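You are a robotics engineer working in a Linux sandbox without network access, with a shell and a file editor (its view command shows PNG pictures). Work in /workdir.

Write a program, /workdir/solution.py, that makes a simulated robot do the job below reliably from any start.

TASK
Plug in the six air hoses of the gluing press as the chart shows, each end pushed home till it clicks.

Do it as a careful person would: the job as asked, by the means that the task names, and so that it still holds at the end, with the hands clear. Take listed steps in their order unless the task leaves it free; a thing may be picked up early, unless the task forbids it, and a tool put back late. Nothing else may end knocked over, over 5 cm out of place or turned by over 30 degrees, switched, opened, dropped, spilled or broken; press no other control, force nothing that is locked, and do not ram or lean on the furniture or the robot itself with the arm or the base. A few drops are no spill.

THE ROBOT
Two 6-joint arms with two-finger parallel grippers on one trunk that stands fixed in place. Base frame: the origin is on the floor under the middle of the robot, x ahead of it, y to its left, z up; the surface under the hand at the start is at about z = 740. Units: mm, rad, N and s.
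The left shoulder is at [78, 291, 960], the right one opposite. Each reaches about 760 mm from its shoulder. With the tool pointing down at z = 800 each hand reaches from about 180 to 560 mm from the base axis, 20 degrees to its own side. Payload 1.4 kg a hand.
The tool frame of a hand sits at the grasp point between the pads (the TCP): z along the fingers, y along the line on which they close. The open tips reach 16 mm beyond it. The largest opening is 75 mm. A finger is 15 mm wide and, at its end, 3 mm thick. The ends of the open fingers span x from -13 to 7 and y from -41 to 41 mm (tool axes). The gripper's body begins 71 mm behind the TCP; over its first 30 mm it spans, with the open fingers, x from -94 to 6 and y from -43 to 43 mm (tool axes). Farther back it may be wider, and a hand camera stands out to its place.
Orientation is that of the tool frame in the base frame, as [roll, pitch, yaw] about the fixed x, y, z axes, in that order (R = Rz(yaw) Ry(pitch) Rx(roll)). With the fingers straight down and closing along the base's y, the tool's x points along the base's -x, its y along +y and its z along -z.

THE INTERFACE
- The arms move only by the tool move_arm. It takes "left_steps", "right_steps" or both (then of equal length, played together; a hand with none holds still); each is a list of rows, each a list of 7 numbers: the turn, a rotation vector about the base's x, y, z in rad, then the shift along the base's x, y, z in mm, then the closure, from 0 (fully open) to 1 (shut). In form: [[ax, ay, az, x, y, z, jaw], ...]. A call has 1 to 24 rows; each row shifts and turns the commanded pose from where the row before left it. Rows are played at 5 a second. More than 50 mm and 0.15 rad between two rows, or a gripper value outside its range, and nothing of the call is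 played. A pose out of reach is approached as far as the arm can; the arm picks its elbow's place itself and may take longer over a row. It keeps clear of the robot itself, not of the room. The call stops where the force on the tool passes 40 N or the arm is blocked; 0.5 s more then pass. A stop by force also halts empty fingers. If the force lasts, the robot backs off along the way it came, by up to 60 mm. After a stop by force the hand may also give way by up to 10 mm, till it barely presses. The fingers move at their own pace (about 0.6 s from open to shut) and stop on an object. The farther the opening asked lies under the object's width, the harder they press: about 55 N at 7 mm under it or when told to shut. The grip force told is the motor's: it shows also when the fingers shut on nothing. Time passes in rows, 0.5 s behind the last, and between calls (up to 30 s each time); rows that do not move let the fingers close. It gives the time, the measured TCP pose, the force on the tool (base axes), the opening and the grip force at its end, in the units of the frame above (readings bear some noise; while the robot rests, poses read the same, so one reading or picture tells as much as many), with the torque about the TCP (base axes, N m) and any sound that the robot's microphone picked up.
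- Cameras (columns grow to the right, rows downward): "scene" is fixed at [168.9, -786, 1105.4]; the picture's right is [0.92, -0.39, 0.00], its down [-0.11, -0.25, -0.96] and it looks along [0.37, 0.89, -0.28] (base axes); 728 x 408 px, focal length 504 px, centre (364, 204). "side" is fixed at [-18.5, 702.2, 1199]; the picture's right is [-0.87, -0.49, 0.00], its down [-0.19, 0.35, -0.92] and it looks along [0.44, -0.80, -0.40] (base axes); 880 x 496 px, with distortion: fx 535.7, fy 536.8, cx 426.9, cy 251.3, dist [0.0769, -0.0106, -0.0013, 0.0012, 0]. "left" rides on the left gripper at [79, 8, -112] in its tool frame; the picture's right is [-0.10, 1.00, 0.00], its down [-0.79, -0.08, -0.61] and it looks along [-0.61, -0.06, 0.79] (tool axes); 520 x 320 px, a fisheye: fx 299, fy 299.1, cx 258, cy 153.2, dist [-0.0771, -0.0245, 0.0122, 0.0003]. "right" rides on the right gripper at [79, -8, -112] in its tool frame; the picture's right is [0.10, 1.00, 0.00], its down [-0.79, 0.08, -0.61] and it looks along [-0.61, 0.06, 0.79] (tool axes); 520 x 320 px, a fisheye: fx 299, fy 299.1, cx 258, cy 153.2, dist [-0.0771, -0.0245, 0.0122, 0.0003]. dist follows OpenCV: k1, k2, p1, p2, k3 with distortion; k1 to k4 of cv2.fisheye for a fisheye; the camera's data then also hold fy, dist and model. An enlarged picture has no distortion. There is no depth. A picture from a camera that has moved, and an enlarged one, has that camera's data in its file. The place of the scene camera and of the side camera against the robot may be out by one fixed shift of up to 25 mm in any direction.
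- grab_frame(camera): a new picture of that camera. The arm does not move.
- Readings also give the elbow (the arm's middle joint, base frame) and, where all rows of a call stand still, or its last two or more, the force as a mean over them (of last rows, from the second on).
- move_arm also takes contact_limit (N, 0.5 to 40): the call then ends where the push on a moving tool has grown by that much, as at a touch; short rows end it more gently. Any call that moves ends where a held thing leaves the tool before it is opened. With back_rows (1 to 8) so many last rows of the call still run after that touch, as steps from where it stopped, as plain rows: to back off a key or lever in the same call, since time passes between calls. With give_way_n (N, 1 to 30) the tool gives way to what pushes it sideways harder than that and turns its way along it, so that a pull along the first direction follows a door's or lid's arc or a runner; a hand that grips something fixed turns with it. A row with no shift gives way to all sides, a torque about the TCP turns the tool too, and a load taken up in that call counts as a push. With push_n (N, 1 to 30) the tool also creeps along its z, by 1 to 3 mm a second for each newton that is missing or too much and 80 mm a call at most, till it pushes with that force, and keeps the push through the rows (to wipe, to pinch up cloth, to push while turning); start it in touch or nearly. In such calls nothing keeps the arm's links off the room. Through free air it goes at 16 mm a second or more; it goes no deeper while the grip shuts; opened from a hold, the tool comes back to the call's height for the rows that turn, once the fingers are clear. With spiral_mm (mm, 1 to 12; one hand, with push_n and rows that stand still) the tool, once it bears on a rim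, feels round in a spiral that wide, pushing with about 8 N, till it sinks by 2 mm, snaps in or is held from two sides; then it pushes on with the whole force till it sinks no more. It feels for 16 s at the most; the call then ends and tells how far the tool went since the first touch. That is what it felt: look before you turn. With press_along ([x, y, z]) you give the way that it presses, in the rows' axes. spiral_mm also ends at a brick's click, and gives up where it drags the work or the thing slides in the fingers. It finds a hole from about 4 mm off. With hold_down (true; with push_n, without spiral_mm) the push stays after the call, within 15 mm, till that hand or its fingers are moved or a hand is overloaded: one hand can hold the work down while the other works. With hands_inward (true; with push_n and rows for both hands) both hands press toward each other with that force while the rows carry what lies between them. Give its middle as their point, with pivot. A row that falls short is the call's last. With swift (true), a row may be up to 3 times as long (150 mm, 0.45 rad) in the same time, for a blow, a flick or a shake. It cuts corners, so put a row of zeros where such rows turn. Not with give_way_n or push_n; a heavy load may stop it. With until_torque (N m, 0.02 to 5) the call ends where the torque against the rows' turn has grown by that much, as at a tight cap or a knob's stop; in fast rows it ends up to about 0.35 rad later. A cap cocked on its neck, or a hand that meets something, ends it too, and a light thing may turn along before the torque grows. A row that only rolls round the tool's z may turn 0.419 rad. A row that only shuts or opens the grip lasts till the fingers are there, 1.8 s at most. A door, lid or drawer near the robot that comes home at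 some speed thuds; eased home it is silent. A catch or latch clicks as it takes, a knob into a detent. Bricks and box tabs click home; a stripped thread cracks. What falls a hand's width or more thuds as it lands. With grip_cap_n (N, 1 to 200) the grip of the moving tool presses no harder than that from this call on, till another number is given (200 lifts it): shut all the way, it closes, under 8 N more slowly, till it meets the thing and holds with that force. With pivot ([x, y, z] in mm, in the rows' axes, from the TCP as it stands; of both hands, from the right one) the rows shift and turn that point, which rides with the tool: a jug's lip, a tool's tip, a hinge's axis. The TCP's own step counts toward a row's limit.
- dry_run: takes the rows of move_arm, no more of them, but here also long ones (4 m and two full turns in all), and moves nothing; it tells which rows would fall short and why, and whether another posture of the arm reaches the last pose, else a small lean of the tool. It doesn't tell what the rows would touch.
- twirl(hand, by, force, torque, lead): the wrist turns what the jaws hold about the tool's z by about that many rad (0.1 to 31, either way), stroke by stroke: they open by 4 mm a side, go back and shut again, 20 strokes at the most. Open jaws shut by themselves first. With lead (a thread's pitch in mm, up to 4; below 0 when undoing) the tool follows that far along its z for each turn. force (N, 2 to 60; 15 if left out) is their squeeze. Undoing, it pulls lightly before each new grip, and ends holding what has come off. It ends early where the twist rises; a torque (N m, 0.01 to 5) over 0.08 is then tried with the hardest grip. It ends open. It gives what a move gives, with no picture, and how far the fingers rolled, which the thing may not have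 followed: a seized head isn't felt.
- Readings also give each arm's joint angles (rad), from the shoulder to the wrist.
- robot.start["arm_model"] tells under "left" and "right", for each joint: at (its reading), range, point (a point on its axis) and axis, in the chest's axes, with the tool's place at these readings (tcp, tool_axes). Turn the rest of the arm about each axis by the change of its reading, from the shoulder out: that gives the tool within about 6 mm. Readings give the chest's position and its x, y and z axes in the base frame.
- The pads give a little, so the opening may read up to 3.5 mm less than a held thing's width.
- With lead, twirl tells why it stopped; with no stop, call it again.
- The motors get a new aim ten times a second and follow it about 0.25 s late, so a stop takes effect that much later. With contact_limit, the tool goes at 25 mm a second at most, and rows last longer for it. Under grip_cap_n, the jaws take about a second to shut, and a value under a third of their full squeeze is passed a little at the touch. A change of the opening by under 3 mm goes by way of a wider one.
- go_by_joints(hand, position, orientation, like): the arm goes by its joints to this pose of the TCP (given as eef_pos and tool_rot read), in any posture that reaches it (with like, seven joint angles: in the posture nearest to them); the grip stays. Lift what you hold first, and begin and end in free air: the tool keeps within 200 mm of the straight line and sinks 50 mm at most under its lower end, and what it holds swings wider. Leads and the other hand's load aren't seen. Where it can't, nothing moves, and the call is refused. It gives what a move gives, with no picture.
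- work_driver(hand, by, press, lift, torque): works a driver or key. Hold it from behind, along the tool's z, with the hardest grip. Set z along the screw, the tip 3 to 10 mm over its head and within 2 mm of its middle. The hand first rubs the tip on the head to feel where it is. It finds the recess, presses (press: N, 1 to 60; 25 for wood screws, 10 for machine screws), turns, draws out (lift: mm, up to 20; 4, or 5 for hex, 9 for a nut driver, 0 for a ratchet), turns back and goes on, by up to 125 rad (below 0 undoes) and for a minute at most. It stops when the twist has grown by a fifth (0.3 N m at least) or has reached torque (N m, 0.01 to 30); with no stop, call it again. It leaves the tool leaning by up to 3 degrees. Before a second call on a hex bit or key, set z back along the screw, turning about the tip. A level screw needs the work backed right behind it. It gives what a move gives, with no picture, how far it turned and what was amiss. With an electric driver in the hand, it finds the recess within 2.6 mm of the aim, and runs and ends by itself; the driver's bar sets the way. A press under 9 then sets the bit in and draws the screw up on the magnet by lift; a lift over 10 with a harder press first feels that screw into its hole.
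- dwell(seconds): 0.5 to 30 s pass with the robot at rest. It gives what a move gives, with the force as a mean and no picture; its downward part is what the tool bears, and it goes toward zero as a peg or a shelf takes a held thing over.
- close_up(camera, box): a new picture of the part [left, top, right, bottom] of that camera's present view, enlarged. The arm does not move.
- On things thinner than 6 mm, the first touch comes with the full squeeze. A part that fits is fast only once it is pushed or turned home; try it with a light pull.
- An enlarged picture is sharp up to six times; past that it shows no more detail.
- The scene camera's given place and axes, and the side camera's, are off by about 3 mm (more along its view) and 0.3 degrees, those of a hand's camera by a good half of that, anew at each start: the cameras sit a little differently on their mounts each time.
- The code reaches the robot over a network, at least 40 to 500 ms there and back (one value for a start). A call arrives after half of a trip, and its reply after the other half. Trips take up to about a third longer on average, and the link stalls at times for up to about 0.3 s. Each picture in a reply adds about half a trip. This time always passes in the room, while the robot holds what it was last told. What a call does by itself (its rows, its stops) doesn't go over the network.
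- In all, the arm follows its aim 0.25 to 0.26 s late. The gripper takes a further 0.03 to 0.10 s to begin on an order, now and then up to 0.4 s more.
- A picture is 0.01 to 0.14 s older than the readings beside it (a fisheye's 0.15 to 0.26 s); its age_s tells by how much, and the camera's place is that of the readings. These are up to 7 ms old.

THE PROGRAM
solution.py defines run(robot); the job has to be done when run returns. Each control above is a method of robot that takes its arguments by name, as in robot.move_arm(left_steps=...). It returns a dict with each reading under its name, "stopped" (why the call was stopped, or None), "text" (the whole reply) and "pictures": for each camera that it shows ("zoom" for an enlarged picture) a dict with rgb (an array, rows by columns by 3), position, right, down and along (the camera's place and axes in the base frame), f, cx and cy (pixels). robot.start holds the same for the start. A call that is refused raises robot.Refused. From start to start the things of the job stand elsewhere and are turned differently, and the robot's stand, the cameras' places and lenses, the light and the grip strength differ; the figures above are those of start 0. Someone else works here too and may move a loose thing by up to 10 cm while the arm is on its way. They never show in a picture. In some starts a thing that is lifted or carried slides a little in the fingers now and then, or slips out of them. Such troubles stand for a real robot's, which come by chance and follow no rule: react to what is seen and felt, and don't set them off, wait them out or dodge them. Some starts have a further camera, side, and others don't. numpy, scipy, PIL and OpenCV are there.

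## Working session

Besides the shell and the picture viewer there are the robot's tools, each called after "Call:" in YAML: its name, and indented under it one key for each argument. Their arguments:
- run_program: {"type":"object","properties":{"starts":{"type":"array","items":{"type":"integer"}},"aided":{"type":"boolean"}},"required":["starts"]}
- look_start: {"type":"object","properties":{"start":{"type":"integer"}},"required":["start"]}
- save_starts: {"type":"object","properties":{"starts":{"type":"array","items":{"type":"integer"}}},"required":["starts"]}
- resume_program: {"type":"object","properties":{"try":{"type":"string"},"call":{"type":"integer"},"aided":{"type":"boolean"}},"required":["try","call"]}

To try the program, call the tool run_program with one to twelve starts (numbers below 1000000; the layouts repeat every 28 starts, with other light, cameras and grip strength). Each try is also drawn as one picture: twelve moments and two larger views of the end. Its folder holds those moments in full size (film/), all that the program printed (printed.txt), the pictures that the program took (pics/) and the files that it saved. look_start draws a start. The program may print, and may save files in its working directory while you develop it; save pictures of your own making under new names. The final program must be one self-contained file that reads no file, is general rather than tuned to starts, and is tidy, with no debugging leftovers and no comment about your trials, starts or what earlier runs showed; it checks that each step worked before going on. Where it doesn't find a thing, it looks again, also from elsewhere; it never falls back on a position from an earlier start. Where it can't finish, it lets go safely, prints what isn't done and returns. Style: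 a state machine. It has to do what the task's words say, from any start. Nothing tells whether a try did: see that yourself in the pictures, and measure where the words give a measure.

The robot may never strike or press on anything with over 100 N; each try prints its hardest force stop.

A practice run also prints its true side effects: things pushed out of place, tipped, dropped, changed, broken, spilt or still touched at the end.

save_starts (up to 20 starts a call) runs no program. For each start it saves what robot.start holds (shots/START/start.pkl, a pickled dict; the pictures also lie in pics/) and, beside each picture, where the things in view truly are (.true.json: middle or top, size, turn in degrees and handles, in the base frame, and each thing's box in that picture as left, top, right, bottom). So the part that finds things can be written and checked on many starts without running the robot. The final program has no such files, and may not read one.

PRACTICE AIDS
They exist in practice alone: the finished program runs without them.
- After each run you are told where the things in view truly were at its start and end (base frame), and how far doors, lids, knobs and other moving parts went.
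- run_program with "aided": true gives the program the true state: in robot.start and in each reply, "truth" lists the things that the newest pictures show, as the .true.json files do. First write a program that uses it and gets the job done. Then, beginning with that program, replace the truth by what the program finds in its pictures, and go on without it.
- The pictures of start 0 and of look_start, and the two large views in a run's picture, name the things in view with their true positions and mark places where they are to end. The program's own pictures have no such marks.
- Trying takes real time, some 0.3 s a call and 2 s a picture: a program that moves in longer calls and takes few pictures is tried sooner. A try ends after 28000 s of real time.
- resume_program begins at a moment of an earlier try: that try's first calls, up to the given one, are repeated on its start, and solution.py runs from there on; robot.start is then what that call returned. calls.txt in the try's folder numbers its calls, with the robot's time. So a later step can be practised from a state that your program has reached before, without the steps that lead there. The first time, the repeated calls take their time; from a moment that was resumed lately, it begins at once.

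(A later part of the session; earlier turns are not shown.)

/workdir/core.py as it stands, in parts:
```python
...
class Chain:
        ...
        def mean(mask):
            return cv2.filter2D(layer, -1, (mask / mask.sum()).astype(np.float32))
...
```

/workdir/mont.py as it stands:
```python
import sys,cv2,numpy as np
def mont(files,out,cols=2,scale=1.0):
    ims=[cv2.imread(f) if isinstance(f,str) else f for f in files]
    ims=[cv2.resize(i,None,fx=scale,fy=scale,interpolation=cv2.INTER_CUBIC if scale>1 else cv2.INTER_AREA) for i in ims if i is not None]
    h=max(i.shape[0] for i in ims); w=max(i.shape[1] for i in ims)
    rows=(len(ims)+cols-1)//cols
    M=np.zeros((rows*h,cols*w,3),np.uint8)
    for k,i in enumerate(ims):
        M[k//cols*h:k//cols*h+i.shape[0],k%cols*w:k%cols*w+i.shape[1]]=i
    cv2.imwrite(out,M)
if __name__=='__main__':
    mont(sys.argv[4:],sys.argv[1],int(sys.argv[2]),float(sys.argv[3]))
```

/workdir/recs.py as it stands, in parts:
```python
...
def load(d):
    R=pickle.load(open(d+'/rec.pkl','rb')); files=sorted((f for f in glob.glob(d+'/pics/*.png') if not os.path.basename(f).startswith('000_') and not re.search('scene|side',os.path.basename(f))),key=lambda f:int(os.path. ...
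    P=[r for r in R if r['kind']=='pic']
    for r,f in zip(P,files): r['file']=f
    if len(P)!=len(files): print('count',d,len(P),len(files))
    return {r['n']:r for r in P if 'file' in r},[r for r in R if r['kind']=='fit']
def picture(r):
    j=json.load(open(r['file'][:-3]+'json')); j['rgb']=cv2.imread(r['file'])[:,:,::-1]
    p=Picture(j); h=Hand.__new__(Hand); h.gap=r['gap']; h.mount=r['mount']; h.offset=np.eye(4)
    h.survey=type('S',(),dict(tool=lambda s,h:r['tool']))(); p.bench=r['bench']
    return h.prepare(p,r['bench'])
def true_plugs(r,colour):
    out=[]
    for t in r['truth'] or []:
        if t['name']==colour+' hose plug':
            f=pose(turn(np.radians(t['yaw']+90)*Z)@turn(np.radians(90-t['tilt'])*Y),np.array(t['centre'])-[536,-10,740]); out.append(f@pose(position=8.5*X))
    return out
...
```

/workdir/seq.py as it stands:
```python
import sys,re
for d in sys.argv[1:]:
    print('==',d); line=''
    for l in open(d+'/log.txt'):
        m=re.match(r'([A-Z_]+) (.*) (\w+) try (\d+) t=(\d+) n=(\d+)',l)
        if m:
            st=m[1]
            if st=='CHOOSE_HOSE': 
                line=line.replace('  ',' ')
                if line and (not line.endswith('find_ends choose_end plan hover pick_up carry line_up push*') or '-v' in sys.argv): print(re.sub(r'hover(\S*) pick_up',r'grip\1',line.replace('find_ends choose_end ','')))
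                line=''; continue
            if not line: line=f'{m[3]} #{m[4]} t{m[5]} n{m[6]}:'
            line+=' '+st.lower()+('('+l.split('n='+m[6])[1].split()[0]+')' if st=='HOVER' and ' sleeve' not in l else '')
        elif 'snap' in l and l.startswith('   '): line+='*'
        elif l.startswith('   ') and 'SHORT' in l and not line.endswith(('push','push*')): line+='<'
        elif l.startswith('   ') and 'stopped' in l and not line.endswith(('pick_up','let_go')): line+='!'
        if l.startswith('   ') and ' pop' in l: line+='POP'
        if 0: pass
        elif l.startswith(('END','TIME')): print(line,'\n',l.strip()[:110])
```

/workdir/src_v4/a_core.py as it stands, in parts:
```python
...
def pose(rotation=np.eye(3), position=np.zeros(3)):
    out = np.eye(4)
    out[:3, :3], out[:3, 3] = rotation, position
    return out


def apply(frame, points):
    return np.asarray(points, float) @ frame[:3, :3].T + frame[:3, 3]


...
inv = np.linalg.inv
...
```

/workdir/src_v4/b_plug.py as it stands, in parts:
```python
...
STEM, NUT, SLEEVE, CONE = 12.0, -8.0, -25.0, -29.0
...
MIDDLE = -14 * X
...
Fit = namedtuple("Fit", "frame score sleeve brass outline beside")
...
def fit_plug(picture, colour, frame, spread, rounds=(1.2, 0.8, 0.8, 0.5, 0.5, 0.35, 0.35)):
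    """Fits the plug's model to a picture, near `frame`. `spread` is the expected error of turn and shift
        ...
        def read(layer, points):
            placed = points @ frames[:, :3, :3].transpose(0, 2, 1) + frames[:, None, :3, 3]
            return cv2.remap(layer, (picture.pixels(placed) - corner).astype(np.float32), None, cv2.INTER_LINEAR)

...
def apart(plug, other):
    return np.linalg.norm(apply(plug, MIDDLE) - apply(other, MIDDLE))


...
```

```bash
cd /workdir; cat recs.py; cat v_fit.py; python3 - <<'E'
import sys,re,numpy as np,glob
for d in sorted(glob.glob('runs/01[67]_*')):
    L=open(d+'/log.txt').read().split('\n')
    for i,l in enumerate(L):
        if l.startswith('LINE_UP') and ' black ' in l:
            f=[b for b in L[i+1:i+5] if b.startswith('  fit')]
            if f: print(d[-8:],f[0])
E
```

```text
import pickle,glob,json,re,os,cv2,numpy as np,importlib,sys
from final import *
from mont import mont
np.set_printoptions(precision=1,suppress=True,linewidth=200)
def load(d):
    R=pickle.load(open(d+'/rec.pkl','rb')); files=sorted((f for f in glob.glob(d+'/pics/*.png') if not os.path.basename(f).startswith('000_') and not re.search('scene|side',os.path.basename(f))),key=lambda f:int(os.path.basename(f).split('_')[0]))
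    P=[r for r in R if r['kind']=='pic']
    for r,f in zip(P,files): r['file']=f
    if len(P)!=len(files): print('count',d,len(P),len(files))
    return {r['n']:r for r in P if 'file' in r},[r for r in R if r['kind']=='fit']
def picture(r):
    j=json.load(open(r['file'][:-3]+'json')); j['rgb']=cv2.imread(r['file'])[:,:,::-1]
    p=Picture(j); h=Hand.__new__(Hand); h.gap=r['gap']; h.mount=r['mount']; h.offset=np.eye(4)
    h.survey=type('S',(),dict(tool=lambda s,h:r['tool']))(); p.bench=r['bench']
    return h.prepare(p,r['bench'])
def true_plugs(r,colour):
    out=[]
    for t in r['truth'] or []:
        if t['name']==colour+' hose plug':
            f=pose(turn(np.radians(t['yaw']+90)*Z)@turn(np.radians(90-t['tilt'])*Y),np.array(t['centre'])-[536,-10,740]); out.append(f@pose(position=8.5*X))
    return out
def tile(p,frame,size=200,half=30,text='',gain=1.3,draw=True):
    c=p.pixels(apply(frame,MIDDLE)); sc=p.focal[0]/np.linalg.norm(frame[:3,3]-p.frame[:3,3]); k=size/(2*half*sc)
    M=np.float32([[k,0,size/2-k*c[0]],[0,k,size/2-k*c[1]]])
    src=np.clip(p.rgb[:,:,::-1]*gain,0,255).astype(np.uint8)
    if k<.7: src=cv2.GaussianBlur(src,None,.4/k)
    im=cv2.warpAffine(src,M,(size,size),flags=cv2.INTER_CUBIC)
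    if draw:
        for u in (p.pixels(apply(frame,plug_outline(frame,p.frame[:3,3])[0]))-c)*k+size/2: cv2.circle(im,(int(u[0]*16),int(u[1]*16)),10,(255,0,255),-1,cv2.LINE_AA,4)
    for i,t in enumerate(text.split('\n')): cv2.putText(im,t,(2,11+12*i),0,0.38,(0,255,255))
    return im
def view(r,scale=1,text=''):
    im=cv2.imread(r['file']); im=np.clip(im*min(2,125/np.median(im)),0,255).astype(np.uint8)[::-1,::-1].copy()
    cv2.putText(im,f"{r['n']} {r['state']} {r['port']} {text}",(2,14),0,.5,(0,255,255)); return cv2.resize(im,None,fx=scale,fy=scale,interpolation=cv2.INTER_AREA)
from recs import *
ims=[]
for d in sys.argv[1:]:
    P,F=load(d)
    for f in F:
        r=P.get(f['n'])
        if r and r['zoom'] and re.search(os.environ.get('PORT',''),r['port'] or '') and re.search(os.environ.get('ST',''),f['state']):
            p=picture(r); fit=Fit(*f['fit'])
            ims.append(tile(p,fit.frame,int(os.environ.get('SZ',220)),int(os.environ.get('H',36)),f"{d[-3:]} {f['n']} {f['state']}\n"+' '.join('%d'%(100*v) for v in fit[1:6]),gain=min(2.5,125/np.median(p.bench)))[:,:])
mont(ims[:48],'tmp/a.png',8,1)
start102   fit 33 black (-29.2 -172.9 31.6 h0 p-0) -> (-25.8 -172.3 30.5 h1 p-1) [127  34  41  57  41] [-86 -18 7 h16 t90] [-28 -173 32 h0 t89]
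start102   fit 63 black (-29.6 -97.0 32.4 h-0 p0) -> (-26.9 -96.4 31.4 h-1 p-1) [136  41  47  60  50] [-30 -97 32 h0 t90] [-2 -172 32 h0 t90]
start104   fit 33 black (-29.5 -172.4 31.0 h0 p-0) -> (-26.5 -173.4 29.7 h0 p-0) [133  36  62  56  50] [-67 -56 7 h-7 t90] [-30 -174 31 h0 t90]
start104   fit 69 black (-30.8 -93.5 34.5 h0 p0) -> (-28.2 -94.2 33.6 h2 p-1) [137  48  49  59  52] [-30 -95 35 h1 t90] [-2 -172 32 h0 t90]
start106   fit 32 black (-28.3 -172.8 33.4 h-0 p0) -> (-25.3 -171.5 32.6 h0 p-1) [124  51  44  51  44] [-31 9 7 h14 t90] [-30 -172 34 h0 t90]
start106   fit 65 black (-27.0 -95.1 34.0 h-0 p0) -> (-24.6 -93.7 33.8 h0 p-0) [129  47  59  53  53] [-26 -94 35 h0 t91] [-2 -172 32 h1 t90]
start107   fit 33 black (-28.8 -172.7 32.8 h0 p0) -> (-24.5 -171.9 31.6 h0 p-1) [127  42  46  54  40] [-100 -24 7 h16 t90] [-28 -172 33 h0 t90]
start107   fit 64 black (-27.7 -95.0 35.0 h-1 p0) -> (-24.0 -94.2 33.8 h-1 p-0) [142  48  56  57  42] [-28 -95 35 h0 t90] [-2 -172 32 h0 t89]
start110   fit 34 black (-30.9 -170.5 31.7 h0 p-0) -> (-27.4 -170.1 31.2 h1 p-1) [121  39  42  55  53] [-88 -56 7 h-8 t89] [-30 -170 33 h0 t89]
start110   fit 69 black (-31.5 -94.1 32.7 h0 p0) -> (-31.5 -94.4 35.8 h-0 p7) [133  58  60  52  51] [-31 -94 35 h-1 t100] [-2 -172 32 h0 t90]
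start110   fit 91 black (-33.3 -97.2 29.6 h0 p-1) -> (-32.5 -97.2 31.9 h0 p7) [132  49  61  55  54] [-33 -97 31 h-1 t97] [-2 -172 32 h0 t90]
start110   fit 163 black (-32.9 -93.6 31.6 h-0 p0) -> (-31.8 -93.0 31.0 h1 p0) [120  47  46  52  60] [-37 -94 32 h-1 t90] [-2 -172 32 h0 t90]
_start84   fit 32 black (-30.2 -168.5 33.7 h-0 p-0) -> (-26.9 -167.5 33.4 h-1 p-1) [125  24  38  55  27] [-49 -42 7 h-4 t90] [-28 -168 34 h0 t90]
_start84   fit 63 black (-29.8 -94.6 31.8 h0 p-0) -> (-26.5 -93.2 30.7 h0 p-0) [141  44  55  60  52] [-30 -93 32 h1 t90] [-3 -172 32 h1 t90]
_start86   fit 34 black (-30.0 -172.3 30.7 h-0 p-0) -> (-26.3 -172.2 29.9 h-1 p-0) [141  34  50  60  34] [-72 -26 7 h19 t90] [-30 -173 31 h0 t90]
_start86   fit 67 black (-29.1 -97.3 31.8 h-1 p0) -> (-25.6 -97.3 30.7 h-1 p-0) [146  40  52  65  52] [-29 -97 32 h-1 t90] [-2 -172 32 h0 t90]
_start89   fit 33 black (-27.8 -169.6 34.7 h-0 p0) -> (-24.8 -168.7 35.0 h-1 p2) [130  52  31  57  46] [-89 -1 7 h21 t90] [-28 -169 35 h0 t91]
_start89   fit 65 black (-26.1 -96.3 34.0 h-0 p0) -> (-23.6 -94.7 33.3 h1 p-2) [128  69  35  53  56] [-26 -95 35 h0 t90] [-2 -172 32 h0 t90]
_start91   fit 33 black (-29.4 -171.8 31.8 h0 p-0) -> (-26.7 -172.2 30.7 h0 p-1) [131  31  46  55  29] [-48 -0 7 h4 t90] [-30 -172 32 h0 t90]
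_start91   fit 67 black (-30.0 -95.2 34.0 h-0 p0) -> (-26.4 -95.3 34.4 h0 p-1) [138  42  45  60  44] [-28 -96 35 h0 t90] [-2 -172 32 h0 t90]
_start93   fit 32 black (-30.5 -169.6 32.4 h0 p-0) -> (-28.7 -167.6 32.6 h1 p-0) [135  38  32  59  31] [-59 -50 7 h-6 t90] [-28 -168 32 h0 t89]
_start93   fit 63 black (-30.3 -93.5 33.3 h0 p0) -> (-25.6 -91.7 32.3 h1 p-0) [151  40  57  62  32] [-29 -92 33 h1 t90] [-2 -172 32 h0 t90]
_start96   fit 33 black (-29.0 -171.0 34.0 h-0 p0) -> (-27.0 -172.3 34.9 h-1 p5) [132  37  34  59  40] [-64 68 7 h34 t90] [-30 -172 35 h0 t93]
_start96   fit 66 black (-27.6 -93.9 32.0 h-0 p0) -> (-25.8 -94.8 31.1 h1 p-1) [133  48  54  56  56] [-28 -95 32 h0 t90] [-2 -172 32 h0 t92]
_start98   fit 33 black (-28.8 -168.4 33.7 h0 p0) -> (-25.0 -167.5 32.7 h-0 p-0) [137  33  39  60  34] [-60 0 7 h16 t90] [-28 -168 34 h0 t89]
_start98   fit 67 black (-31.2 -95.6 33.7 h-0 p0) -> (-27.3 -94.1 32.9 h1 p0) [152  39  47  63  27] [-32 -95 34 h0 t90] [-2 -172 32 h0 t89]
start113   fit 33 black (-29.5 -172.3 31.9 h-0 p-0) -> (-25.2 -172.6 32.5 h-0 p1) [134  36  33  62  46] 
start113   fit 66 black (-30.0 -95.0 32.1 h-0 p-0) -> (-28.5 -95.3 32.6 h2 p-2) [138  42  53  60  54] 
start114   fit 33 black (-29.1 -172.4 32.8 h-0 p-0) -> (-26.3 -174.1 32.3 h1 p-2) [126  38  56  52  44] 
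start114   fit 66 black (-27.7 -94.1 33.8 h-0 p0) -> (-26.0 -95.8 33.0 h0 p-0) [133  41  56  56  52] 
start115   fit 34 black (-31.2 -171.8 32.6 h-0 p-0) -> (-29.2 -170.2 32.5 h0 p0) [117  43  28  54  51] 
start115   fit 66 black (-31.4 -93.7 34.2 h0 p1) -> (-28.8 -92.1 33.8 h1 p-0) [126  49  42  55  56] 
start116   fit 34 black (-29.2 -170.3 33.2 h0 p0) -> (-27.9 -169.6 34.3 h1 p0) [138  40  40  56  28] 
start116   fit 64 black (-29.0 -97.0 31.9 h-0 p0) -> (-24.8 -96.8 31.6 h0 p0) [138  52  57  57  55] 
start118   fit 32 black (-31.0 -170.4 32.6 h-0 p-0) -> (-25.9 -168.6 30.6 h0 p-1) [113  42  47  50  52] 
start118   fit 64 black (-27.8 -93.8 34.7 h-0 p0) -> (-25.1 -92.4 34.4 h-0 p1) [125  43  43  53  45] 
start120   fit 33 black (-28.9 -172.7 32.1 h-0 p-0) -> (-25.3 -174.1 31.0 h-1 p-2) [120  42  46  51  44] 
start120   fit 65 black (-29.5 -94.9 32.5 h-0 p-0) -> (-25.4 -96.3 31.3 h-0 p-1) [139  50  53  59  54] 
start121   fit 33 black (-29.6 -169.6 32.7 h0 p0) -> (-24.9 -169.8 32.0 h1 p-2) [118  40  44  52  43] 
start121   fit 64 black (-28.5 -91.7 34.4 h1 p0) -> (-26.0 -91.7 33.4 h3 p-2) [126  46  43  54  48] 
start122   fit 33 black (-31.0 -171.8 31.5 h-0 p0) -> (-28.1 -171.8 30.1 h1 p-1) [125  22  48  52  24] 
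start122   fit 64 black (-30.3 -94.5 33.5 h-1 p0) -> (-27.9 -93.8 33.5 h1 p0) [129  41  45  57  48] 
start123   fit 34 black (-29.6 -172.1 33.1 h-0 p0) -> (-28.1 -168.4 33.3 h0 p-1) [113  44  33  50  47] 
start123   fit 65 black (-28.8 -94.6 33.3 h-1 p0) -> (-29.1 -92.6 34.1 h-0 p3) [87 58 40 33 46] 
start123   fit 78 black (-28.9 -97.1 32.0 h-0 p-0) -> (-29.3 -97.3 29.8 h-2 p1) [81 82  5 32 46] 
start123   fit 105 black (-30.4 -93.6 32.0 h0 p0) -> (-27.6 -89.8 32.1 h0 p1) [124  51  35  56  55] 
start124   fit 34 black (-26.6 -170.5 34.9 h-0 p0) -> (-23.3 -170.5 33.6 h-0 p1) [129  40  50  52  35] 
start124   fit 65 black (-28.3 -95.2 34.2 h-0 p0) -> (-24.9 -95.1 33.5 h-0 p0) [138  57  52  56  50] 
start125   fit 33 black (-29.8 -170.7 32.4 h-0 p0) -> (-27.5 -168.8 32.2 h-0 p-1) [114  40  36  51  49] 
start125   fit 63 black (-30.2 -92.2 32.8 h0 p0) -> (-25.9 -89.5 33.7 h1 p-0) [108  34  33  53  53] 
start125   fit 75 black (-27.2 -95.5 35.3 h-0 p0) -> (-22.5 -93.1 36.5 h2 p0) [114  33  35  53  38] 
start125   fit 87 black (-30.5 -92.8 33.4 h0 p0) -> (-26.1 -90.7 34.9 h1 p1) [112  39  31  54  55] 
start125   fit 108 black (-31.8 -98.9 30.7 h-0 p-1) -> (-27.3 -97.3 33.2 h-0 p3) [119  34  36  56  42] 
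start125   fit 135 black (-31.3 -94.2 32.2 h0 p-0) -> (-27.0 -92.0 30.5 h-0 p-0) [126  47  36  58  55] 
start132   fit 32 black (-28.4 -171.7 33.8 h0 p-0) -> (-23.9 -171.8 33.6 h0 p-1) [125  43  46  54  46] 
start132   fit 64 black (-31.5 -94.2 33.2 h0 p-0) -> (-28.2 -94.2 32.5 h0 p-2) [132  49  48  57  54] 
```

```bash
cd /workdir; PORT='valve 6' ST=line_up SZ=260 H=26 python3 v_fit.py runs/017_start123 runs/017_start125 runs/017_start113 runs/017_start114 runs/017_start115 runs/017_start116 runs/017_start118 runs/017_start120 runs/017_start121 runs/017_start122; grep -A75 "^LINE_UP valve 6 black" runs/017_start125/log.txt | head -60 | cut -c1-150
```

```text
LINE_UP valve 6 black try 2 t=128 n=59 
   60 130s r 1 [ -0.1   0.2   0.9  13.5  -0.  -10.4] at [-55.1 -94.4  45.6] F [-2.5 -2.5  1.7] gap 14.6   
  look 62 right sighted True offset [-0.1  0.1 -0.2  1.2  0.7 -0.4]
  fit 63 black (-30.2 -92.2 32.8 h0 p0) -> (-25.9 -89.5 33.7 h1 p-0) [108  34  33  53  53] 
PUSH valve 6 black try 2 t=131 n=63 
   64 134s r 2 [-0.2  0.1 -0.3  4.6 -4.6 -0.7] at [-53.6 -96.6  45.3] F [0.1 1.1 0.4] gap 14.5   
   65 135s r 2 [-0.1  0.1 -0.2  4.5 -0.5 -0.3] at [-48.9 -96.9  46.1] F [-2.2 -1.8  0.5] gap 14.5   
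   66 137s r 2 [ 0.  -0.  -0.2  4.5 -0.3 -0.8] at [-48.6 -97.7  42.6] F [-2.2  0.7  1.1] gap 14.5   
   67 138s r 2 [ 0.1 -0.5 -0.2  4.4  0.1  1.2] at [-48.1 -98.7  40.6] F [-5.  -0.8  1.3] gap 14.5   
   68 139s r 2 [ 0.3 -1.  -0.2  4.2  0.7  2.3] at [-48.  -98.8  40.1] F [-6.1 -1.   1.1] gap 14.5   
   69 141s r 2 [ 0.2 -1.  -0.3  4.2  0.7  2.6] at [-47.5 -99.1  40.3] F [-7.1 -0.4  2.1] gap 14.5   
   70 142s r 4 [ -1.    4.2   1.6 -17.2  -2.8  -9.7] at [-49.4 -99.2  38.6] F [ 0.9  0.8 -0.2] gap 14.5   
   71 144s r 3 [  0.   -0.    0.  -21.9  -0.2   0.1] at [ -72.1 -101.1   37.7] F [ 2.6  1.3 -0.8] gap 14.5   
LINE_UP valve 6 black try 2 t=144 n=71 
   72 145s r 1 [ 0.7 -2.2 -1.3 16.6  6.3  8.2] at [-54.4 -93.7  47.9] F [-2.6 -1.2  0.5] gap 14.5   
  look 74 right sighted True offset [ 0.   0.1  0.   0.5 -0.9  0.1]
  fit 75 black (-27.2 -95.5 35.3 h-0 p0) -> (-22.5 -93.1 36.5 h2 p0) [114  33  35  53  38] 
PUSH valve 6 black try 2 t=146 n=75 
   76 149s r 2 [-0.2  0.3  0.2  4.6 -0.6 -3. ] at [-48.8 -95.6  45.1] F [-2.5 -2.1  0.2] gap 14.5   
   77 150s r 2 [-0.1  0.2  0.1  4.6 -0.3 -0.3] at [-48.  -96.3  43.6] F [-3.8 -1.1  0.1] gap 14.5   
   78 152s r 2 [ 0.1 -0.4  0.1  4.4  0.1  0.6] at [-47.4 -96.9  41.9] F [-5.  -0.2  0.8] gap 14.6   
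   79 153s r 2 [ 0.1 -0.8 -0.1  4.3  0.5  1.6] at [-47.2 -97.3  41.4] F [-5.4 -0.6  1.6] gap 14.6   
   80 154s r 2 [ 0.4 -1.  -0.2  4.2  0.7  1.9] at [-47.1 -97.2  40.3] F [-5.5 -0.2  1.8] gap 14.6   
   81 156s r 2 [ 0.4 -0.9 -0.3  4.3  0.6  2.5] at [-46.4 -97.5  40.7] F [-6.3 -0.4  3. ] gap 14.6   
   82 158s r 4 [ -1.5   4.7   0.7 -19.1  -3.1 -10.8] at [-48.1 -97.1  39.9] F [0.1 1.1 0.5] gap 14.6   
   83 159s r 3 [  0.   -0.    0.  -21.9  -0.2   0.1] at [-69.9 -98.5  38. ] F [ 2.5  0.3 -1. ] gap 14.6   
LINE_UP valve 6 black try 2 t=159 n=83 
   84 160s r 1 [ 0.9 -2.2 -0.5 14.4  3.6  7.9] at [-56.5 -94.9  45.9] F [-2.3 -0.7 -0.2] gap 14.6   
  look 86 right sighted True offset [-0.1  0.2 -0.2  1.1  0.8 -0.1]
  fit 87 black (-30.5 -92.8 33.4 h0 p0) -> (-26.1 -90.7 34.9 h1 p1) [112  39  31  54  55] 
PUSH valve 6 black try 2 t=162 n=87 
   88 164s r 2 [-0.3  0.4 -0.1  4.6 -4.2 -1.4] at [-50.6 -96.4  47.3] F [-1.1 -0.4  1. ] gap 14.6   
   89 166s r 2 [-0.1  0.2  0.2  4.6 -0.6 -1.6] at [-47.4 -98.5  44.6] F [-1.7  0.  -0.2] gap 14.6   
   90 167s r 2 [ 0.   0.   0.2  4.5  0.6 -0. ] at [-44.5 -98.9  44.5] F [-6.8 -2.5  3.7] gap 14.6   
   91 168s r 2 [ 0.5 -0.6  0.2  4.4  1.3  0. ] at [-42.2 -99.3  43.9] F [-6.3 -1.5  7.6] gap 14.6   
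   92 170s r 2 [ 0.6 -0.6 -0.   4.4  1.6  0.7] at [-40.6 -99.1  43. ] F [-7.5 -1.3  8.7] gap 14.5   
   93 171s r 2 [ 0.6 -0.9 -0.   4.3  1.4  1.5] at [-40.2 -99.3  42.5] F [-10.1  -1.2   7.6] gap 14.5   
   94 172s r 2 [ 0.3 -0.9 -0.2  4.3  1.6  1.9] at [-39.9 -98.7  42.5] F [-7.3 -2.1  7.5] gap 14.5   
   95 174s r 2 [ 0.4 -1.  -0.2  4.2  1.   1.9] at [-39.1 -99.2  41.9] F [-10.3  -0.5  10.4] gap 14.5   
   96 175s r 2 [ 0.4 -1.  -0.1  4.2  1.5  2.4] at [-38.6 -98.9  41.6] F [-13.8  -4.1   9.1] gap 14.5   
   97 176s r 2 [ 0.5 -1.  -0.1  4.3  1.2  2.7] at [-38.  -98.7  40.8] F [-15.   -4.4   9.5] gap 14.5   
   98 177s r 2 [ 0.5 -1.1 -0.1  4.2  1.1  3.4] at [-37.5 -98.9  40.9] F [-14.9  -2.1   8.3] gap 14.5   
   99 179s r 2 [ 0.4 -1.1 -0.1  4.2  1.3  3.3] at [-36.8 -98.9  40.9] F [-15.   -2.1   8.3] gap 14.5   
   100 180s r 2 [ 0.2 -1.1 -0.1  4.2  1.2  3.3] at [-36.5 -98.8  40.6] F [-17.7  -3.9   9. ] gap 14.5   
   101 181s r 2 [ 0.4 -1.1 -0.3  4.2  1.1  3.6] at [-36.  -98.8  40.4] F [-20.8  -4.2  10.1] gap 14.5   
   102 183s r 2 [ 0.5 -1.2 -0.2  4.2  1.2  3.8] at [-35.9 -98.6  40.6] F [-17.3  -3.1   8.6] gap 14.5   
   103 184s r 4 [ -6.   12.1   1.1 -43.8 -16.9 -31.2] at [-39.1 -98.4  40.2] F [-0.5  1.4  3.2] gap 14.5   SHORT
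   104 186s r 3 [  0.   -0.    0.  -21.9  -0.2   0.1] at [-53.1 -96.2  41.5] F [ 2.   0.9 -2.4] gap 14.5   
LINE_UP valve 6 black try 2 t=186 n=104 
   105 187s r 1 [ 0.4 -0.3 -0.3 -2.2  1.2  4.3] at [-58.8 -96.7  44.2] F [ 2.2  0.4 -1.1] gap 14.5   
  look 107 right sighted True offset [ 0.2  0.1  0.1  0.4 -1.   0.7]
  fit 108 black (-31.8 -98.9 30.7 h-0 p-1) -> (-27.3 -97.3 33.2 h-0 p3) [119  34  36  56  42] 
TAKE_ANEW valve 6 black try 2 t=188 n=108 
   109 191s r 1 [  0.6  -0.9   0.3 -18.4   3.6  21.1] at [-73.4 -94.5  66.2] F [ 1.8  1.5 -1.7] gap 14.5   
   110 200s r 9 [  -0.9   51.5    0.3 -125.3   -2.1  114.6] at [-199.9  -94.5  184.8] F [1.9 1.3 0.4] gap 14.5   
  look 112 right sighted False offset [ 0.2  0.1  0.1  0.4 -1.   0.7]
RELAY valve 6 black try 2 t=201 n=112 (-151.0 -131.0 7.0 h-0 p0)
   113 208s r 9 [   1.2  -51.2    0.2    0.6  -36.1 -135.1] at [-200.  -132.1   44.8] F [0.  0.9 1. ] gap 14.5   
   114 210s r 1 [ -0.4  -0.4  -0.   22.6   1.2 -15.2] at [-179.  -132.9   29.8] F [-1.1 -0.9  0.6] gap 14.5   
LET_GO valve 6 black try 2 t=210 n=114 
```

View /workdir/tmp/a.png

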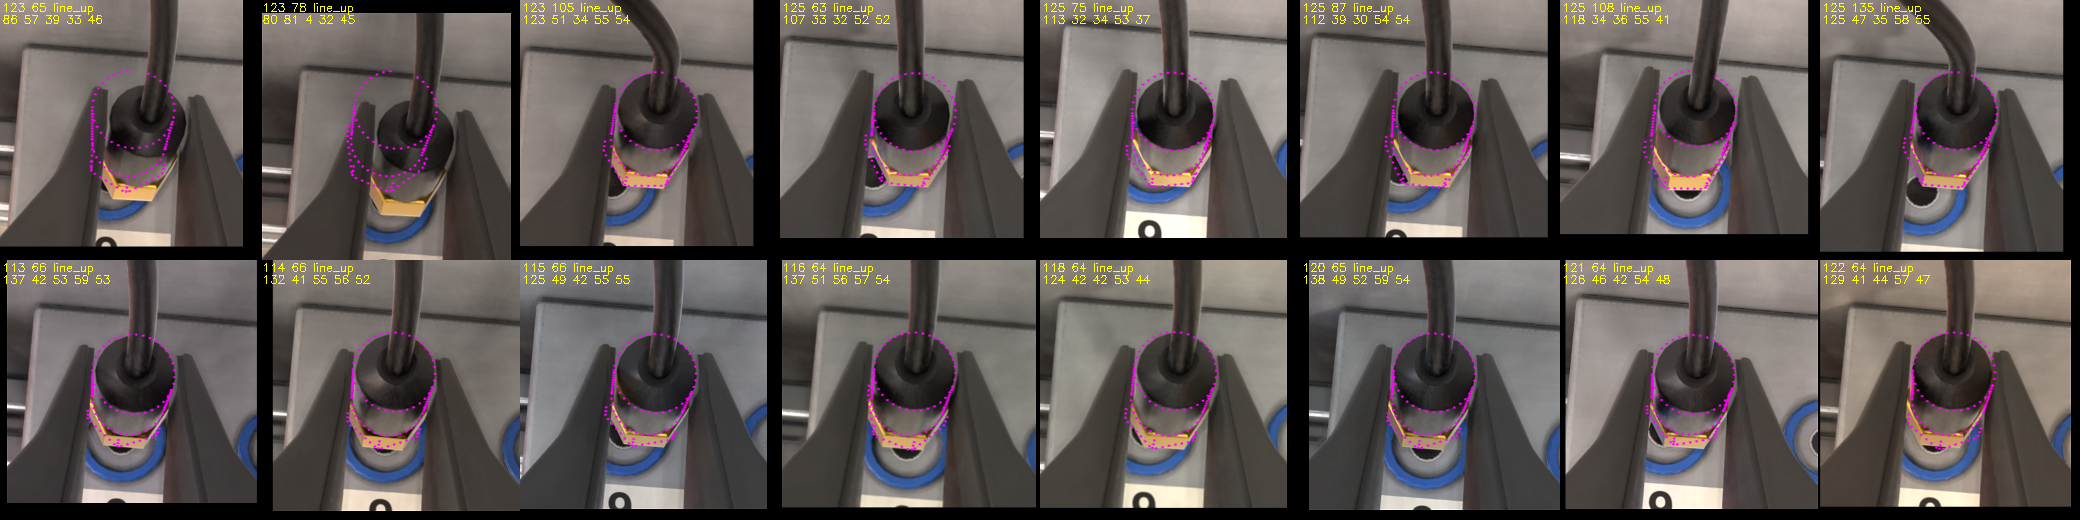

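```bash
cd /workdir; cat > t_ms.py <<'E'
from recs import *
from multiprocessing import Pool
def tip(expected,fit):
    tilt=(inv(expected)@fit.frame)[2,0]
    return apply(inv(expected),apply(fit.frame,MIDDLE)+(STEM*X-MIDDLE)@expected[:3,:3].T+26*(tilt-np.clip(tilt,-.05,.05))*Z),tilt
def one(d):
    P,F=load(d); out=[]
    L=open(d+'/log.txt').read()
    for f in F:
        r=P.get(f['n'])
        if not(r and r['zoom'] and f['state']=='line_up'): continue
        p=picture(r); e=f['prior']; old=Fit(*f['fit'])
        fits=[fit_plug(p,f['colour'],e@pose(position=[2,y,0]),[.25,.04,.02,1.5,1.2,2.5]) for y in (-2.5,0,2.5)]
        new=max(fits,key=lambda f:f.score)
        blk=L.split('  fit %d '%f['n'])[1].split('\n')[1:25]; snap=False
        for b in blk[1:]:
            if not b.startswith('   '): break
            snap|='snap' in b
        T=[t for t in true_plugs(r,f['colour']) if apart(t,e)<12]
        tt=apply(inv(e),apply(T[0],STEM*X)) if T else None
        out.append((d[-3:],f['n'],f['colour'],r['hand'],snap,old.score,new.score,*tip(e,old),*tip(e,new),tt))
    return out
if __name__=='__main__':
    R=sum(Pool(8).map(one,sys.argv[1:]),[]); pickle.dump(R,open('tmp/ms.pkl','wb'))
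    for r in R:
        if not r[4] or np.abs(r[7]-r[9])[1:].max()>.9: print(*r[:5],'%.2f %.2f'%r[5:7],r[7],'%.2f'%r[8],r[9],'%.2f'%r[10],r[11])
    for k in (7,9):
        E=np.array([r[k]-r[11] for r in R if r[11] is not None]); print(len(E),E.mean(0),E.std(0),np.abs(E-E.mean(0)).max(0))
E
nproc; time python3 t_ms.py runs/016_* runs/017_*
```

```text
2
102 95 blue left False 1.46 1.50 [15.5  0.7 -1.5] 0.01 [16.8  0.6 -1.9] 0.01 [13.2  1.3 -0.2]
102 174 green left False 1.48 1.49 [13.6  0.5 -0.2] -0.03 [15.6  0.4 -0.6] 0.00 [11.1 -0.1  0.7]
102 239 white right False 1.35 1.36 [14.4  0.4 -1.2] -0.00 [14.6  0.4 -1.3] 0.00 None
102 328 red left False 1.65 1.67 [14.9  0.4  4.1] 0.14 [15.7  0.4  4.1] 0.15 [-29.3   0.9   6.3]
102 355 red left False 1.63 1.64 [13.3  0.3  0.2] -0.01 [14.2  0.3  0. ] -0.01 [-31.8   1.    1.1]
102 389 red left False 1.60 1.63 [16.1  0.4  0.1] -0.01 [16.6  0.4 -0. ] -0.01 None
102 474 yellow right False 1.84 1.85 [14.7  0.7 -0.8] -0.02 [15.5  0.7 -1.1] -0.02 [11.1  0.1  2.2]
102 511 yellow right True 1.66 1.74 [14.4  0.6 -0.5] -0.07 [18.1  0.7 -2. ] -0.09 [13.6  0.7  0.5]
104 33 black right False 1.33 1.37 [15.  -1.  -1.2] -0.01 [16.2 -0.9 -1.5] 0.01 [12.  -1.6  0. ]
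104 101 blue left False 1.55 1.58 [15.5  0.5 -1.3] -0.00 [16.3  0.5 -1.6] 0.00 [12.   0.   0.1]
104 362 green right False 1.51 1.54 [16.  -1.  -0.4] 0.02 [17.  -1.  -0.7] 0.03 [-28.4  -0.8   0.3]
104 514 white right False 1.57 1.59 [15.7 -1.  -0.8] 0.05 [16.4 -1.  -1. ] 0.05 None
104 664 red right False 1.64 1.70 [15.3 -0.9 -0.5] -0.06 [16.  -0.9 -0.4] -0.06 [10.5 -3.4 -1. ]
106 32 black right False 1.24 1.26 [15.   1.1 -0.7] -0.01 [15.3  1.2 -0.8] -0.01 [10.8  0.9  0.5]
106 65 black right False 1.29 1.30 [14.4  1.2 -0.1] -0.01 [14.9  1.2 -0.2] -0.00 [12.5  1.1  1.3]
106 151 blue left False 1.52 1.55 [15.8 -0.4 -0.9] 0.01 [16.6 -0.4 -1.1] 0.01 [12.2 -0.7  0.2]
106 249 white right False 1.52 1.55 [15.4  1.1 -0.1] 0.00 [15.5  1.1 -0.2] 0.00 None
106 359 red left False 1.66 1.66 [14.7 -0.4 -0.7] -0.02 [15.6 -0.4 -0.9] -0.01 [11.9 -0.2 -0.1]
106 391 red left False 1.63 1.68 [14.  -0.3 -0.6] -0.01 [16.  -0.4 -1.2] -0.00 [11.6 -0.2  0.1]
106 452 yellow right True 1.89 1.89 [13.7  0.9  0.3] -0.02 [15.5  1.1 -0.8] -0.06 [11.1  0.1  1. ]
107 64 black right False 1.42 1.43 [15.7  0.8 -1. ] -0.02 [16.2  0.9 -1.2] -0.02 [12.1  0.2 -0.1]
107 98 blue left False 1.49 1.53 [14.9 -0.4 -1.6] 0.02 [15.6 -0.4 -1.8] 0.02 [11.3 -1.1  0.1]
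107 238 green left False 1.47 1.49 [14.1 -0.5  0.5] 0.04 [15.1 -0.5  0.2] 0.04 [-31.5   6.3   2.9]
107 304 white right False 1.40 1.42 [15.9  0.6  0.6] 0.04 [16.6  0.6  0.4] 0.04 None
107 491 red left False 1.51 1.52 [14.  -0.4  0.5] 0.02 [14.7 -0.4  0.4] 0.02 [-30.6  -0.    1.2]
107 603 yellow right False 1.81 1.81 [13.5  1.   0.1] -0.02 [14.3  1.1 -0.1] -0.02 [-31.9   0.5   1.7]
107 639 yellow right False 1.71 1.72 [14.5  0.7 -0.3] -0.02 [14.9  0.7 -0.4] -0.02 [11.6  1.2  0.7]
110 69 black right False 1.33 1.31 [12.1 -0.3  3.1] 0.12 [13.7 -0.1  3.2] 0.14 [12.7 -0.3  5.8]
110 91 black right False 1.32 1.33 [12.9 -0.1  2.7] 0.14 [15.8  0.2  2.1] 0.15 [12.6 -0.2  4.2]
110 163 black right False 1.20 1.22 [13.1  0.3 -0.7] 0.00 [14.3  0.5 -1.1] 0.00 [ 8.4 -0.8  0.4]
110 198 blue left False 1.53 1.55 [14.7  0.1 -0.4] 0.00 [15.7  0.1 -0.7] 0.01 [11.7 -0.3  0.8]
110 319 green right False 1.54 1.56 [13.5  0.2  1.2] -0.01 [14.7  0.4  0.9] -0.00 [11.5  0.1  2.3]
110 373 white right False 1.43 1.45 [15.4  0.1 -0.2] 0.03 [16.5  0.2 -0.5] 0.03 None
110 407 white right False 1.52 1.51 [11.9  0.5 -0.3] -0.03 [12.5  0.5 -0.5] -0.03 None
110 511 red right False 1.64 1.66 [13.8  0.4  1. ] -0.01 [14.3  0.4  0.9] -0.01 [11.  -0.4  1.1]
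t84 63 black right False 1.41 1.42 [15.3  1.4 -1. ] -0.00 [16.3  1.4 -1.3] -0.00 [12.3  2.   0.2]
t84 98 blue left False 1.53 1.58 [15.1  2.8 -1.3] 0.00 [16.1  2.8 -1.6] 0.01 [12.1  2.9 -0.4]
t84 132 blue left False 1.59 1.62 [15.2  2.8 -1.7] 0.03 [16.2  2.8 -2. ] 0.04 [12.8  2.5  0.4]
t84 316 green left False 1.50 1.52 [15.5  2.7 -0.2] 0.04 [16.3  2.6 -0.5] 0.03 [-29.9   3.1   1. ]
t84 591 yellow right False 1.71 1.72 [15.7  1.5 -0.6] -0.04 [15.9  1.7 -0.7] -0.05 [12.   1.6  1.3]
t86 355 white right False 1.12 1.10 [11.   0.2  1.8] -0.03 [12.7  0.2  1.3] -0.02 None
t86 376 white right False 1.09 1.07 [11.3  0.3  1.7] -0.03 [12.8  0.3  1.4] -0.01 None
t86 501 red left False 1.47 1.55 [9.9 0.  4.8] 0.10 [14.4  0.1  4.5] 0.16 [-29.1   5.5   8. ]
t86 522 red left False 1.58 1.62 [14.6  0.2  3.9] 0.15 [15.8  0.1  4. ] 0.16 [-29.6   3.8   5.7]
t86 576 red left False 1.62 1.65 [15.6  0.2 -0.9] -0.00 [16.4  0.1 -1.2] 0.01 [-28.2  -0.4   0.1]
t86 721 yellow right False 1.75 1.77 [15.4  0.2 -0.8] -0.04 [16.4  0.3 -1. ] -0.04 [-28.7  -0.5   1.1]
t89 120 blue left False 1.53 1.55 [14.7 -2.3 -1. ] -0.01 [15.4 -2.3 -1.2] -0.01 [10.7 -1.6 -0.2]
t89 245 green left False 1.50 1.54 [14.5 -2.2 -0.2] -0.02 [15.9 -2.3 -0.6] -0.00 [11.3 -2.2  0.1]
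t89 279 white right False 1.46 1.49 [14.6  1.1 -0.7] -0.01 [16.   1.2 -1.1] 0.00 None
t91 33 black right False 1.31 1.34 [14.7 -0.3 -0.8] -0.02 [15.7 -0.3 -1.1] -0.02 [11.9 -0.2  0.2]
t91 131 blue left False 1.53 1.55 [14.5 -0.7 -1.1] -0.00 [15.4 -0.7 -1.3] -0.00 [12.  -1.4 -0.1]
t91 164 green left False 1.55 1.56 [14.  -0.7 -1. ] -0.02 [14.9 -0.8 -1.2] -0.01 [ 9.2 -0.8 -0. ]
t91 196 green left False 1.59 1.61 [15.4 -0.8 -0.6] -0.02 [15.4 -0.8 -0.6] -0.01 [12.2 -1.   0.6]
t91 302 white right False 1.45 1.46 [13.5 -0.2 -1.4] 0.03 [14.5 -0.2 -1.7] 0.03 None
t91 365 red left False 1.63 1.64 [14.1 -0.8  0.7] -0.00 [15.1 -0.8  0.4] -0.00 [-30.8  -0.9   2.2]
t91 401 red right False 1.64 1.68 [13.9 -0.2  0.5] 0.00 [14.6 -0.2  0.3] -0.00 [-30.5  -1.3   0.7]
t91 493 yellow right False 1.83 1.84 [14.5 -0.3 -0.8] -0.06 [15.7 -0.2 -0.9] -0.05 [ 9.4 -0.7  1.6]
t93 32 black right True 1.35 1.41 [13.8  1.7  0.2] 0.00 [17.7  1.6 -1.3] -0.02 [14.   1.5 -0.7]
t93 356 green left False 1.58 1.61 [15.5 -1.5  0.2] 0.00 [16.4 -1.6 -0.1] 0.01 [-29.3  -1.6   1. ]
t93 540 white right False 1.45 1.48 [14.8  1.3 -0. ] 0.02 [16.1  1.4 -0.4] 0.03 None
t93 731 yellow right False 1.81 1.85 [14.4  1.6 -0.2] -0.01 [15.6  1.7 -0.7] -0.02 [9.9 1.2 3. ]
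t96 99 blue left False 1.35 1.37 [10.  -0.2  1.5] 0.14 [13.8 -0.4  2.1] 0.19 [ 8.8 -0.7  8. ]
t96 126 blue left False 1.47 1.50 [12.7 -1.  -1.3] 0.01 [13.1 -1.  -1.4] 0.01 [ 4.8 -1.3  0.5]
t96 243 green left False 1.54 1.57 [14.7 -0.5 -0.7] -0.02 [16.4 -0.6 -1.2] -0.00 [12.3 -0.1  0.4]
t96 278 white right False 1.57 1.58 [14.8 -1.1 -0.5] 0.01 [15.6 -1.1 -0.7] 0.02 None
t96 522 red left False 1.65 1.67 [14.7 -0.7 -0.3] 0.00 [15.9 -0.8 -0.5] 0.02 [11.4 -0.7  1.3]
t96 708 yellow right False 1.85 1.88 [13.9 -1.  -0.1] -0.00 [15.3 -0.9 -0.4] 0.01 [ 9.9 -1.5  1.8]
t98 101 blue left False 1.49 1.55 [14.5 -2.5  1. ] -0.01 [15.3 -2.6  0.7] -0.01 [ 9.3 -2.1  1.9]
t98 133 blue left False 1.51 1.53 [14.4 -2.6  0.4] -0.00 [15.2 -2.6  0.2] -0.00 [10.6 -2.2  0.9]
t98 194 green left False 1.48 1.54 [13.3 -2.5  1.7] 0.01 [13.5 -2.5  1.7] 0.04 [ 8.7 -2.1  2.8]
t98 228 green left False 1.54 1.58 [14.7 -2.3  0.9] -0.01 [15.7 -2.3  0.6] -0.01 [10.9 -2.1  1.4]
t98 286 white right False 1.48 1.50 [14.9  0.7  0.1] 0.01 [16.1  0.8 -0.3] 0.01 None
t98 611 yellow right False 1.70 1.72 [14.8  1.1 -0.7] -0.03 [16.   1.3 -1. ] -0.02 [-30.1   0.7  -0.1]
113 66 black right True 1.38 1.48 [13.5 -0.6  0.9] -0.03 [17.  -0.3 -0.1] -0.01 None
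115 34 black right True 1.17 1.26 [13.9  1.5 -0.2] 0.00 [17.4  2.  -1.2] 0.01 None
115 66 black right True 1.26 1.34 [14.6  1.6 -0.2] -0.01 [17.8  2.  -1.2] -0.01 None
115 527 yellow right False 1.38 1.41 [15.   1.7 -1. ] -0.08 [15.3  1.7 -1.5] -0.09 None
115 538 yellow right False 1.71 1.77 [16.4  1.9 -0. ] -0.03 [17.5  2.  -1.5] -0.08 None
118 64 black right True 1.25 1.35 [14.6  1.4 -0.3] 0.00 [18.   1.7 -1.3] 0.01 None
121 502 yellow right False 1.76 1.77 [12.9  0.  -2.5] 0.05 [14.   0.1 -2.7] 0.06 None
121 524 yellow right False 1.73 1.77 [13.3  0.1 -2.7] 0.05 [13.7  0.  -2.7] 0.05 None
121 545 yellow right False 1.78 1.78 [12.6  0.  -2.5] 0.04 [13.8  0.  -2.8] 0.05 None
121 568 yellow right False 1.77 1.77 [12.5 -0.  -2.4] 0.04 [13.4  0.  -2.7] 0.04 None
123 65 black right False 0.87 1.35 [11.7  1.5  0.4] 0.04 [18.6  4.   1.2] 0.08 None
123 78 black right False 0.81 1.34 [11.7 -0.1 -2.4] 0.02 [18.6  4.1  1.2] 0.08 None
123 317 white right True 1.56 1.67 [13.5  3.9  0. ] 0.01 [16.8  4.2 -0.9] 0.02 None
123 500 yellow right True 1.64 1.73 [14.4  3.9 -0. ] -0.02 [17.7  4.2 -1. ] -0.00 None
125 63 black right False 1.08 1.16 [16.3  2.5  1.1] -0.01 [19.   3.1  0.1] -0.03 None
125 75 black right False 1.14 1.23 [16.7  1.9  1.1] -0.00 [15.6  3.   1.3] -0.02 None
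125 87 black right False 1.12 1.17 [16.4  1.8  1.2] 0.01 [19.1  2.   0.6] 0.01 None
125 108 black right False 1.19 1.26 [16.5  1.6  2.1] 0.06 [17.1  2.5  2. ] 0.07 None
125 405 red left False 0.93 0.94 [14.2 -1.4  0.7] -0.01 [15.2 -1.5  0.4] -0.00 None
125 636 yellow right False 1.11 1.18 [10.8  2.1 -1.5] 0.03 [17.2  2.  -0.7] -0.10 None
125 648 yellow right False 1.25 1.20 [11.7  2.2 -1.7] 0.03 [18.8  2.   1.4] 0.01 None
125 661 yellow right False 1.26 1.21 [11.7  2.2 -1.7] 0.03 [18.8  2.   1.4] 0.01 None
125 676 yellow right False 1.18 1.22 [15.8  1.8  2.5] 0.01 [18.1  1.9  1.8] 0.03 None
125 705 yellow right True 1.81 1.85 [14.4  2.3 -0.7] -0.02 [16.   2.6 -1.8] -0.05 None
132 319 white right False 1.33 1.32 [12.1  0.   1.3] 0.15 [13.  -0.   0.8] 0.14 None
118 [11.9  0.1 -1.1] [16.9  1.3  0.8] [33.9  8.9  5.3]
118 [13.   0.1 -1.4] [16.8  1.3  0.8] [33.6  9.   4.5]
real	2m12.424s
user	4m8.030s
sys	0m3.994s
```

```bash
cd /workdir; python3 - <<'E'
import re,glob,numpy as np
N=[]
for d in sorted(glob.glob('runs/01[67]_*')):
    L=open(d+'/log.txt').read().split('\n')
    for i,l in enumerate(L):
        if l.startswith('   ') and 'snap' in l and re.search(r' [rl] 4 \[',L[i+1]):
            v=np.array(re.search(r'\[(.*?)\]',L[i+1])[1].split(),float)[3:]; N.append((np.linalg.norm(v),-v[0],np.linalg.norm(np.array(re.search(r'F \[(.*?)\]',l)[1].split(),float))))
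N=np.array(N); print(len(N),np.percentile(N,[50,90,97,99,100],axis=0).round(0).T)
E
grep -n "FISHING" -r runs/017_*/log.txt runs/016_*/log.txt | head; python3 seq.py runs/017_start125 runs/017_start115 | cut -c1-170
```

```text
149 [[22. 28. 30. 37. 38.]
 [18. 23. 26. 31. 32.]
 [14. 18. 19. 21. 22.]]
runs/017_start115/log.txt:991:PLAN_FISHING valve 4 white try 8 t=1072 n=721 
runs/017_start124/log.txt:1002:PLAN_FISHING valve 5 yellow try 9 t=1157 n=712 
== runs/017_start125
None #0 t0 n0: get_bearings
black #2 t102 n45: plan grip carry line_up push line_up push line_up push line_up take_anew relay let_go
green #2 t429 n248: plan_relay grip(hose) relay let_go
red #1 t651 n360: plan_lift grip(hose) lift lay_down
red #2 t726 n386: plan grip carry line_up take_anew relay let_go
red #4 t855 n448: plan_relay grip(hose) relay let_go
yellow #1 t959 n508: plan_lift grip(hose) lift lay_down
yellow #3 t1104 n571: plan_relay grip(nut)
yellow #4 t1135 n591: plan_relay grip(hose)< relay<POP let_go
yellow #5 t1183 n616: plan grip carry line_up push line_up push line_up push line_up take_anew! relay! let_go
yellow #6 t1360 n719: inspect
yellow #7 t1456 n780: inspect plan gripPOP carry line_up push*
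white #2 t1532 n831: inspect finish 
 END open [] {'black': 3, 'blue': 2, 'green': 3, 'white': 2, 'red': 5, 'yellow': 7}
== runs/017_start115
None #0 t0 n0: get_bearings
red #1 t389 n270: plan_lift grip(hose) lift lay_down
yellow #1 t548 n363: plan_lift grip(hose) lift lay_down
yellow #2 t626 n392: plan grip carry! let_go
yellow #4 t703 n445: plan_relay grip(hose)< relay! let_go
yellow #5 t739 n467: plan_relay grip(nut) relay let_go
yellow #6 t775 n489: plan grip carry! let_go
yellow #7 t803 n508: plan grip carry line_up push line_up pushPOP line_up push*
yellow #7 t869 n556: inspect
white #3 t892 n581: inspect
white #6 t997 n666: plan_fishing
white #9 t1089 n734: inspect
white #12 t1185 n814: plan_relay hover(nut)
white #13 t1258 n868: plan_relay hover(nut)
white #14 t1279 n886: plan_relay grip(nut) relay let_go
white #15 t1367 n946: inspect finish 
 END open [] {'black': 2, 'blue': 2, 'green': 2, 'white': 15, 'red': 3, 'yellow': 7}
```

```bash
cd /workdir; ls -t *.py tmp/*.py 2>/dev/null | head -8; grep -l "np.log" t_*.py v_*.py tmp/*.py 2>/dev/null; cat t_insp2.py; cat t_land.py
```

```text
t_ms.py
t_lu.py
t_land.py
t_insp2.py
solution.py
final.py
mock.py
t_insp.py
from recs import *
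from multiprocessing import Pool
def job(d):
    P,F=load(d); T=[]; seen=set()
    for f in F:
        n=f['n']
        if f['state']=='inspect' and P[n]['zoom'] and n not in seen:
            seen.add(n); p=picture(P[n]); port=min(PORTS,key=lambda k:abs(PORTS[k]-f['prior'][1,3]))
            s=sight_press(p,np.diag([.02,.02,.02,3,3,3])**2)
            if s: p.frame=nudge(p.frame,s[0])
            fit=max((fit_plug(p,f['colour'],at_port(port,x),[.25,.01,.01,2,.7,.5]) for x in(-2,-8)),key=lambda f:f.score)
            T.append((f['colour'],d[-3:],n,round(fit.frame[1,3]-PORTS[port],1),fit.frame[0,3],bool(s),np.array(fit[1:])))
    return T
T=sum(Pool(6).map(job,sys.argv[1:]),[])
print(len(T),'x',np.percentile([t[4] for t in T],[0,2,10,50,90,100]).round(2))
for t in T:
    if t[4]<-2.5 or not t[5]: print(*t[:4],round(t[4],1),t[5],(t[6]*100).round())
from recs import *
for d in sys.argv[1:]:
    P,F=load(d); L=open(d+'/log.txt').read()
    for m in re.finditer(r'^LAY_DOWN .* (\w+) try (\d+) t=\d+ n=(\d+)',L,re.M):
        c=m[1]; rest=L[m.end():]; e=int(re.search(r'^CHOOSE_END .* n=(\d+)',rest,re.M)[1]); n=int(m[3]); best={}
        for f in F:
            if n<f['n']<=e and P[f['n']]['zoom'] and f['fit'][1]>max(1.25,best.get(f['n'],[0,0])[1]): best[f['n']]=f['fit']
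        s=1 if c in('red','green','blue') else -1
        h=re.findall(r'^LIFT .* n=\d+ (\d+)',L[:m.start()],re.M)[-1]
        tries=int(re.search(r"'%s': (\d+)"%c,L[L.rindex('END open'):])[1])-int(m[2])
        hv=re.search(r'^HOVER (.*) \w+ try.* n=\d+ (\w+).*\((\S+) (\S+) .* (\w+)$',rest,re.M)
        cl=re.findall(r'clutter \[(\d+)',rest[:rest.index('CHOOSE_END')])
        print(d[5:8],d.split('start')[1],c[:3],h,' '.join('(%.0f %.0f h%.0f)'%(f[0][0,3],s*f[0][1,3],s*np.degrees(heading_of(f[0]))) for f in best.values()),'cl',*cl,'->',hv[1][:7],hv[5],'x',hv[3],'tries',tries)
```

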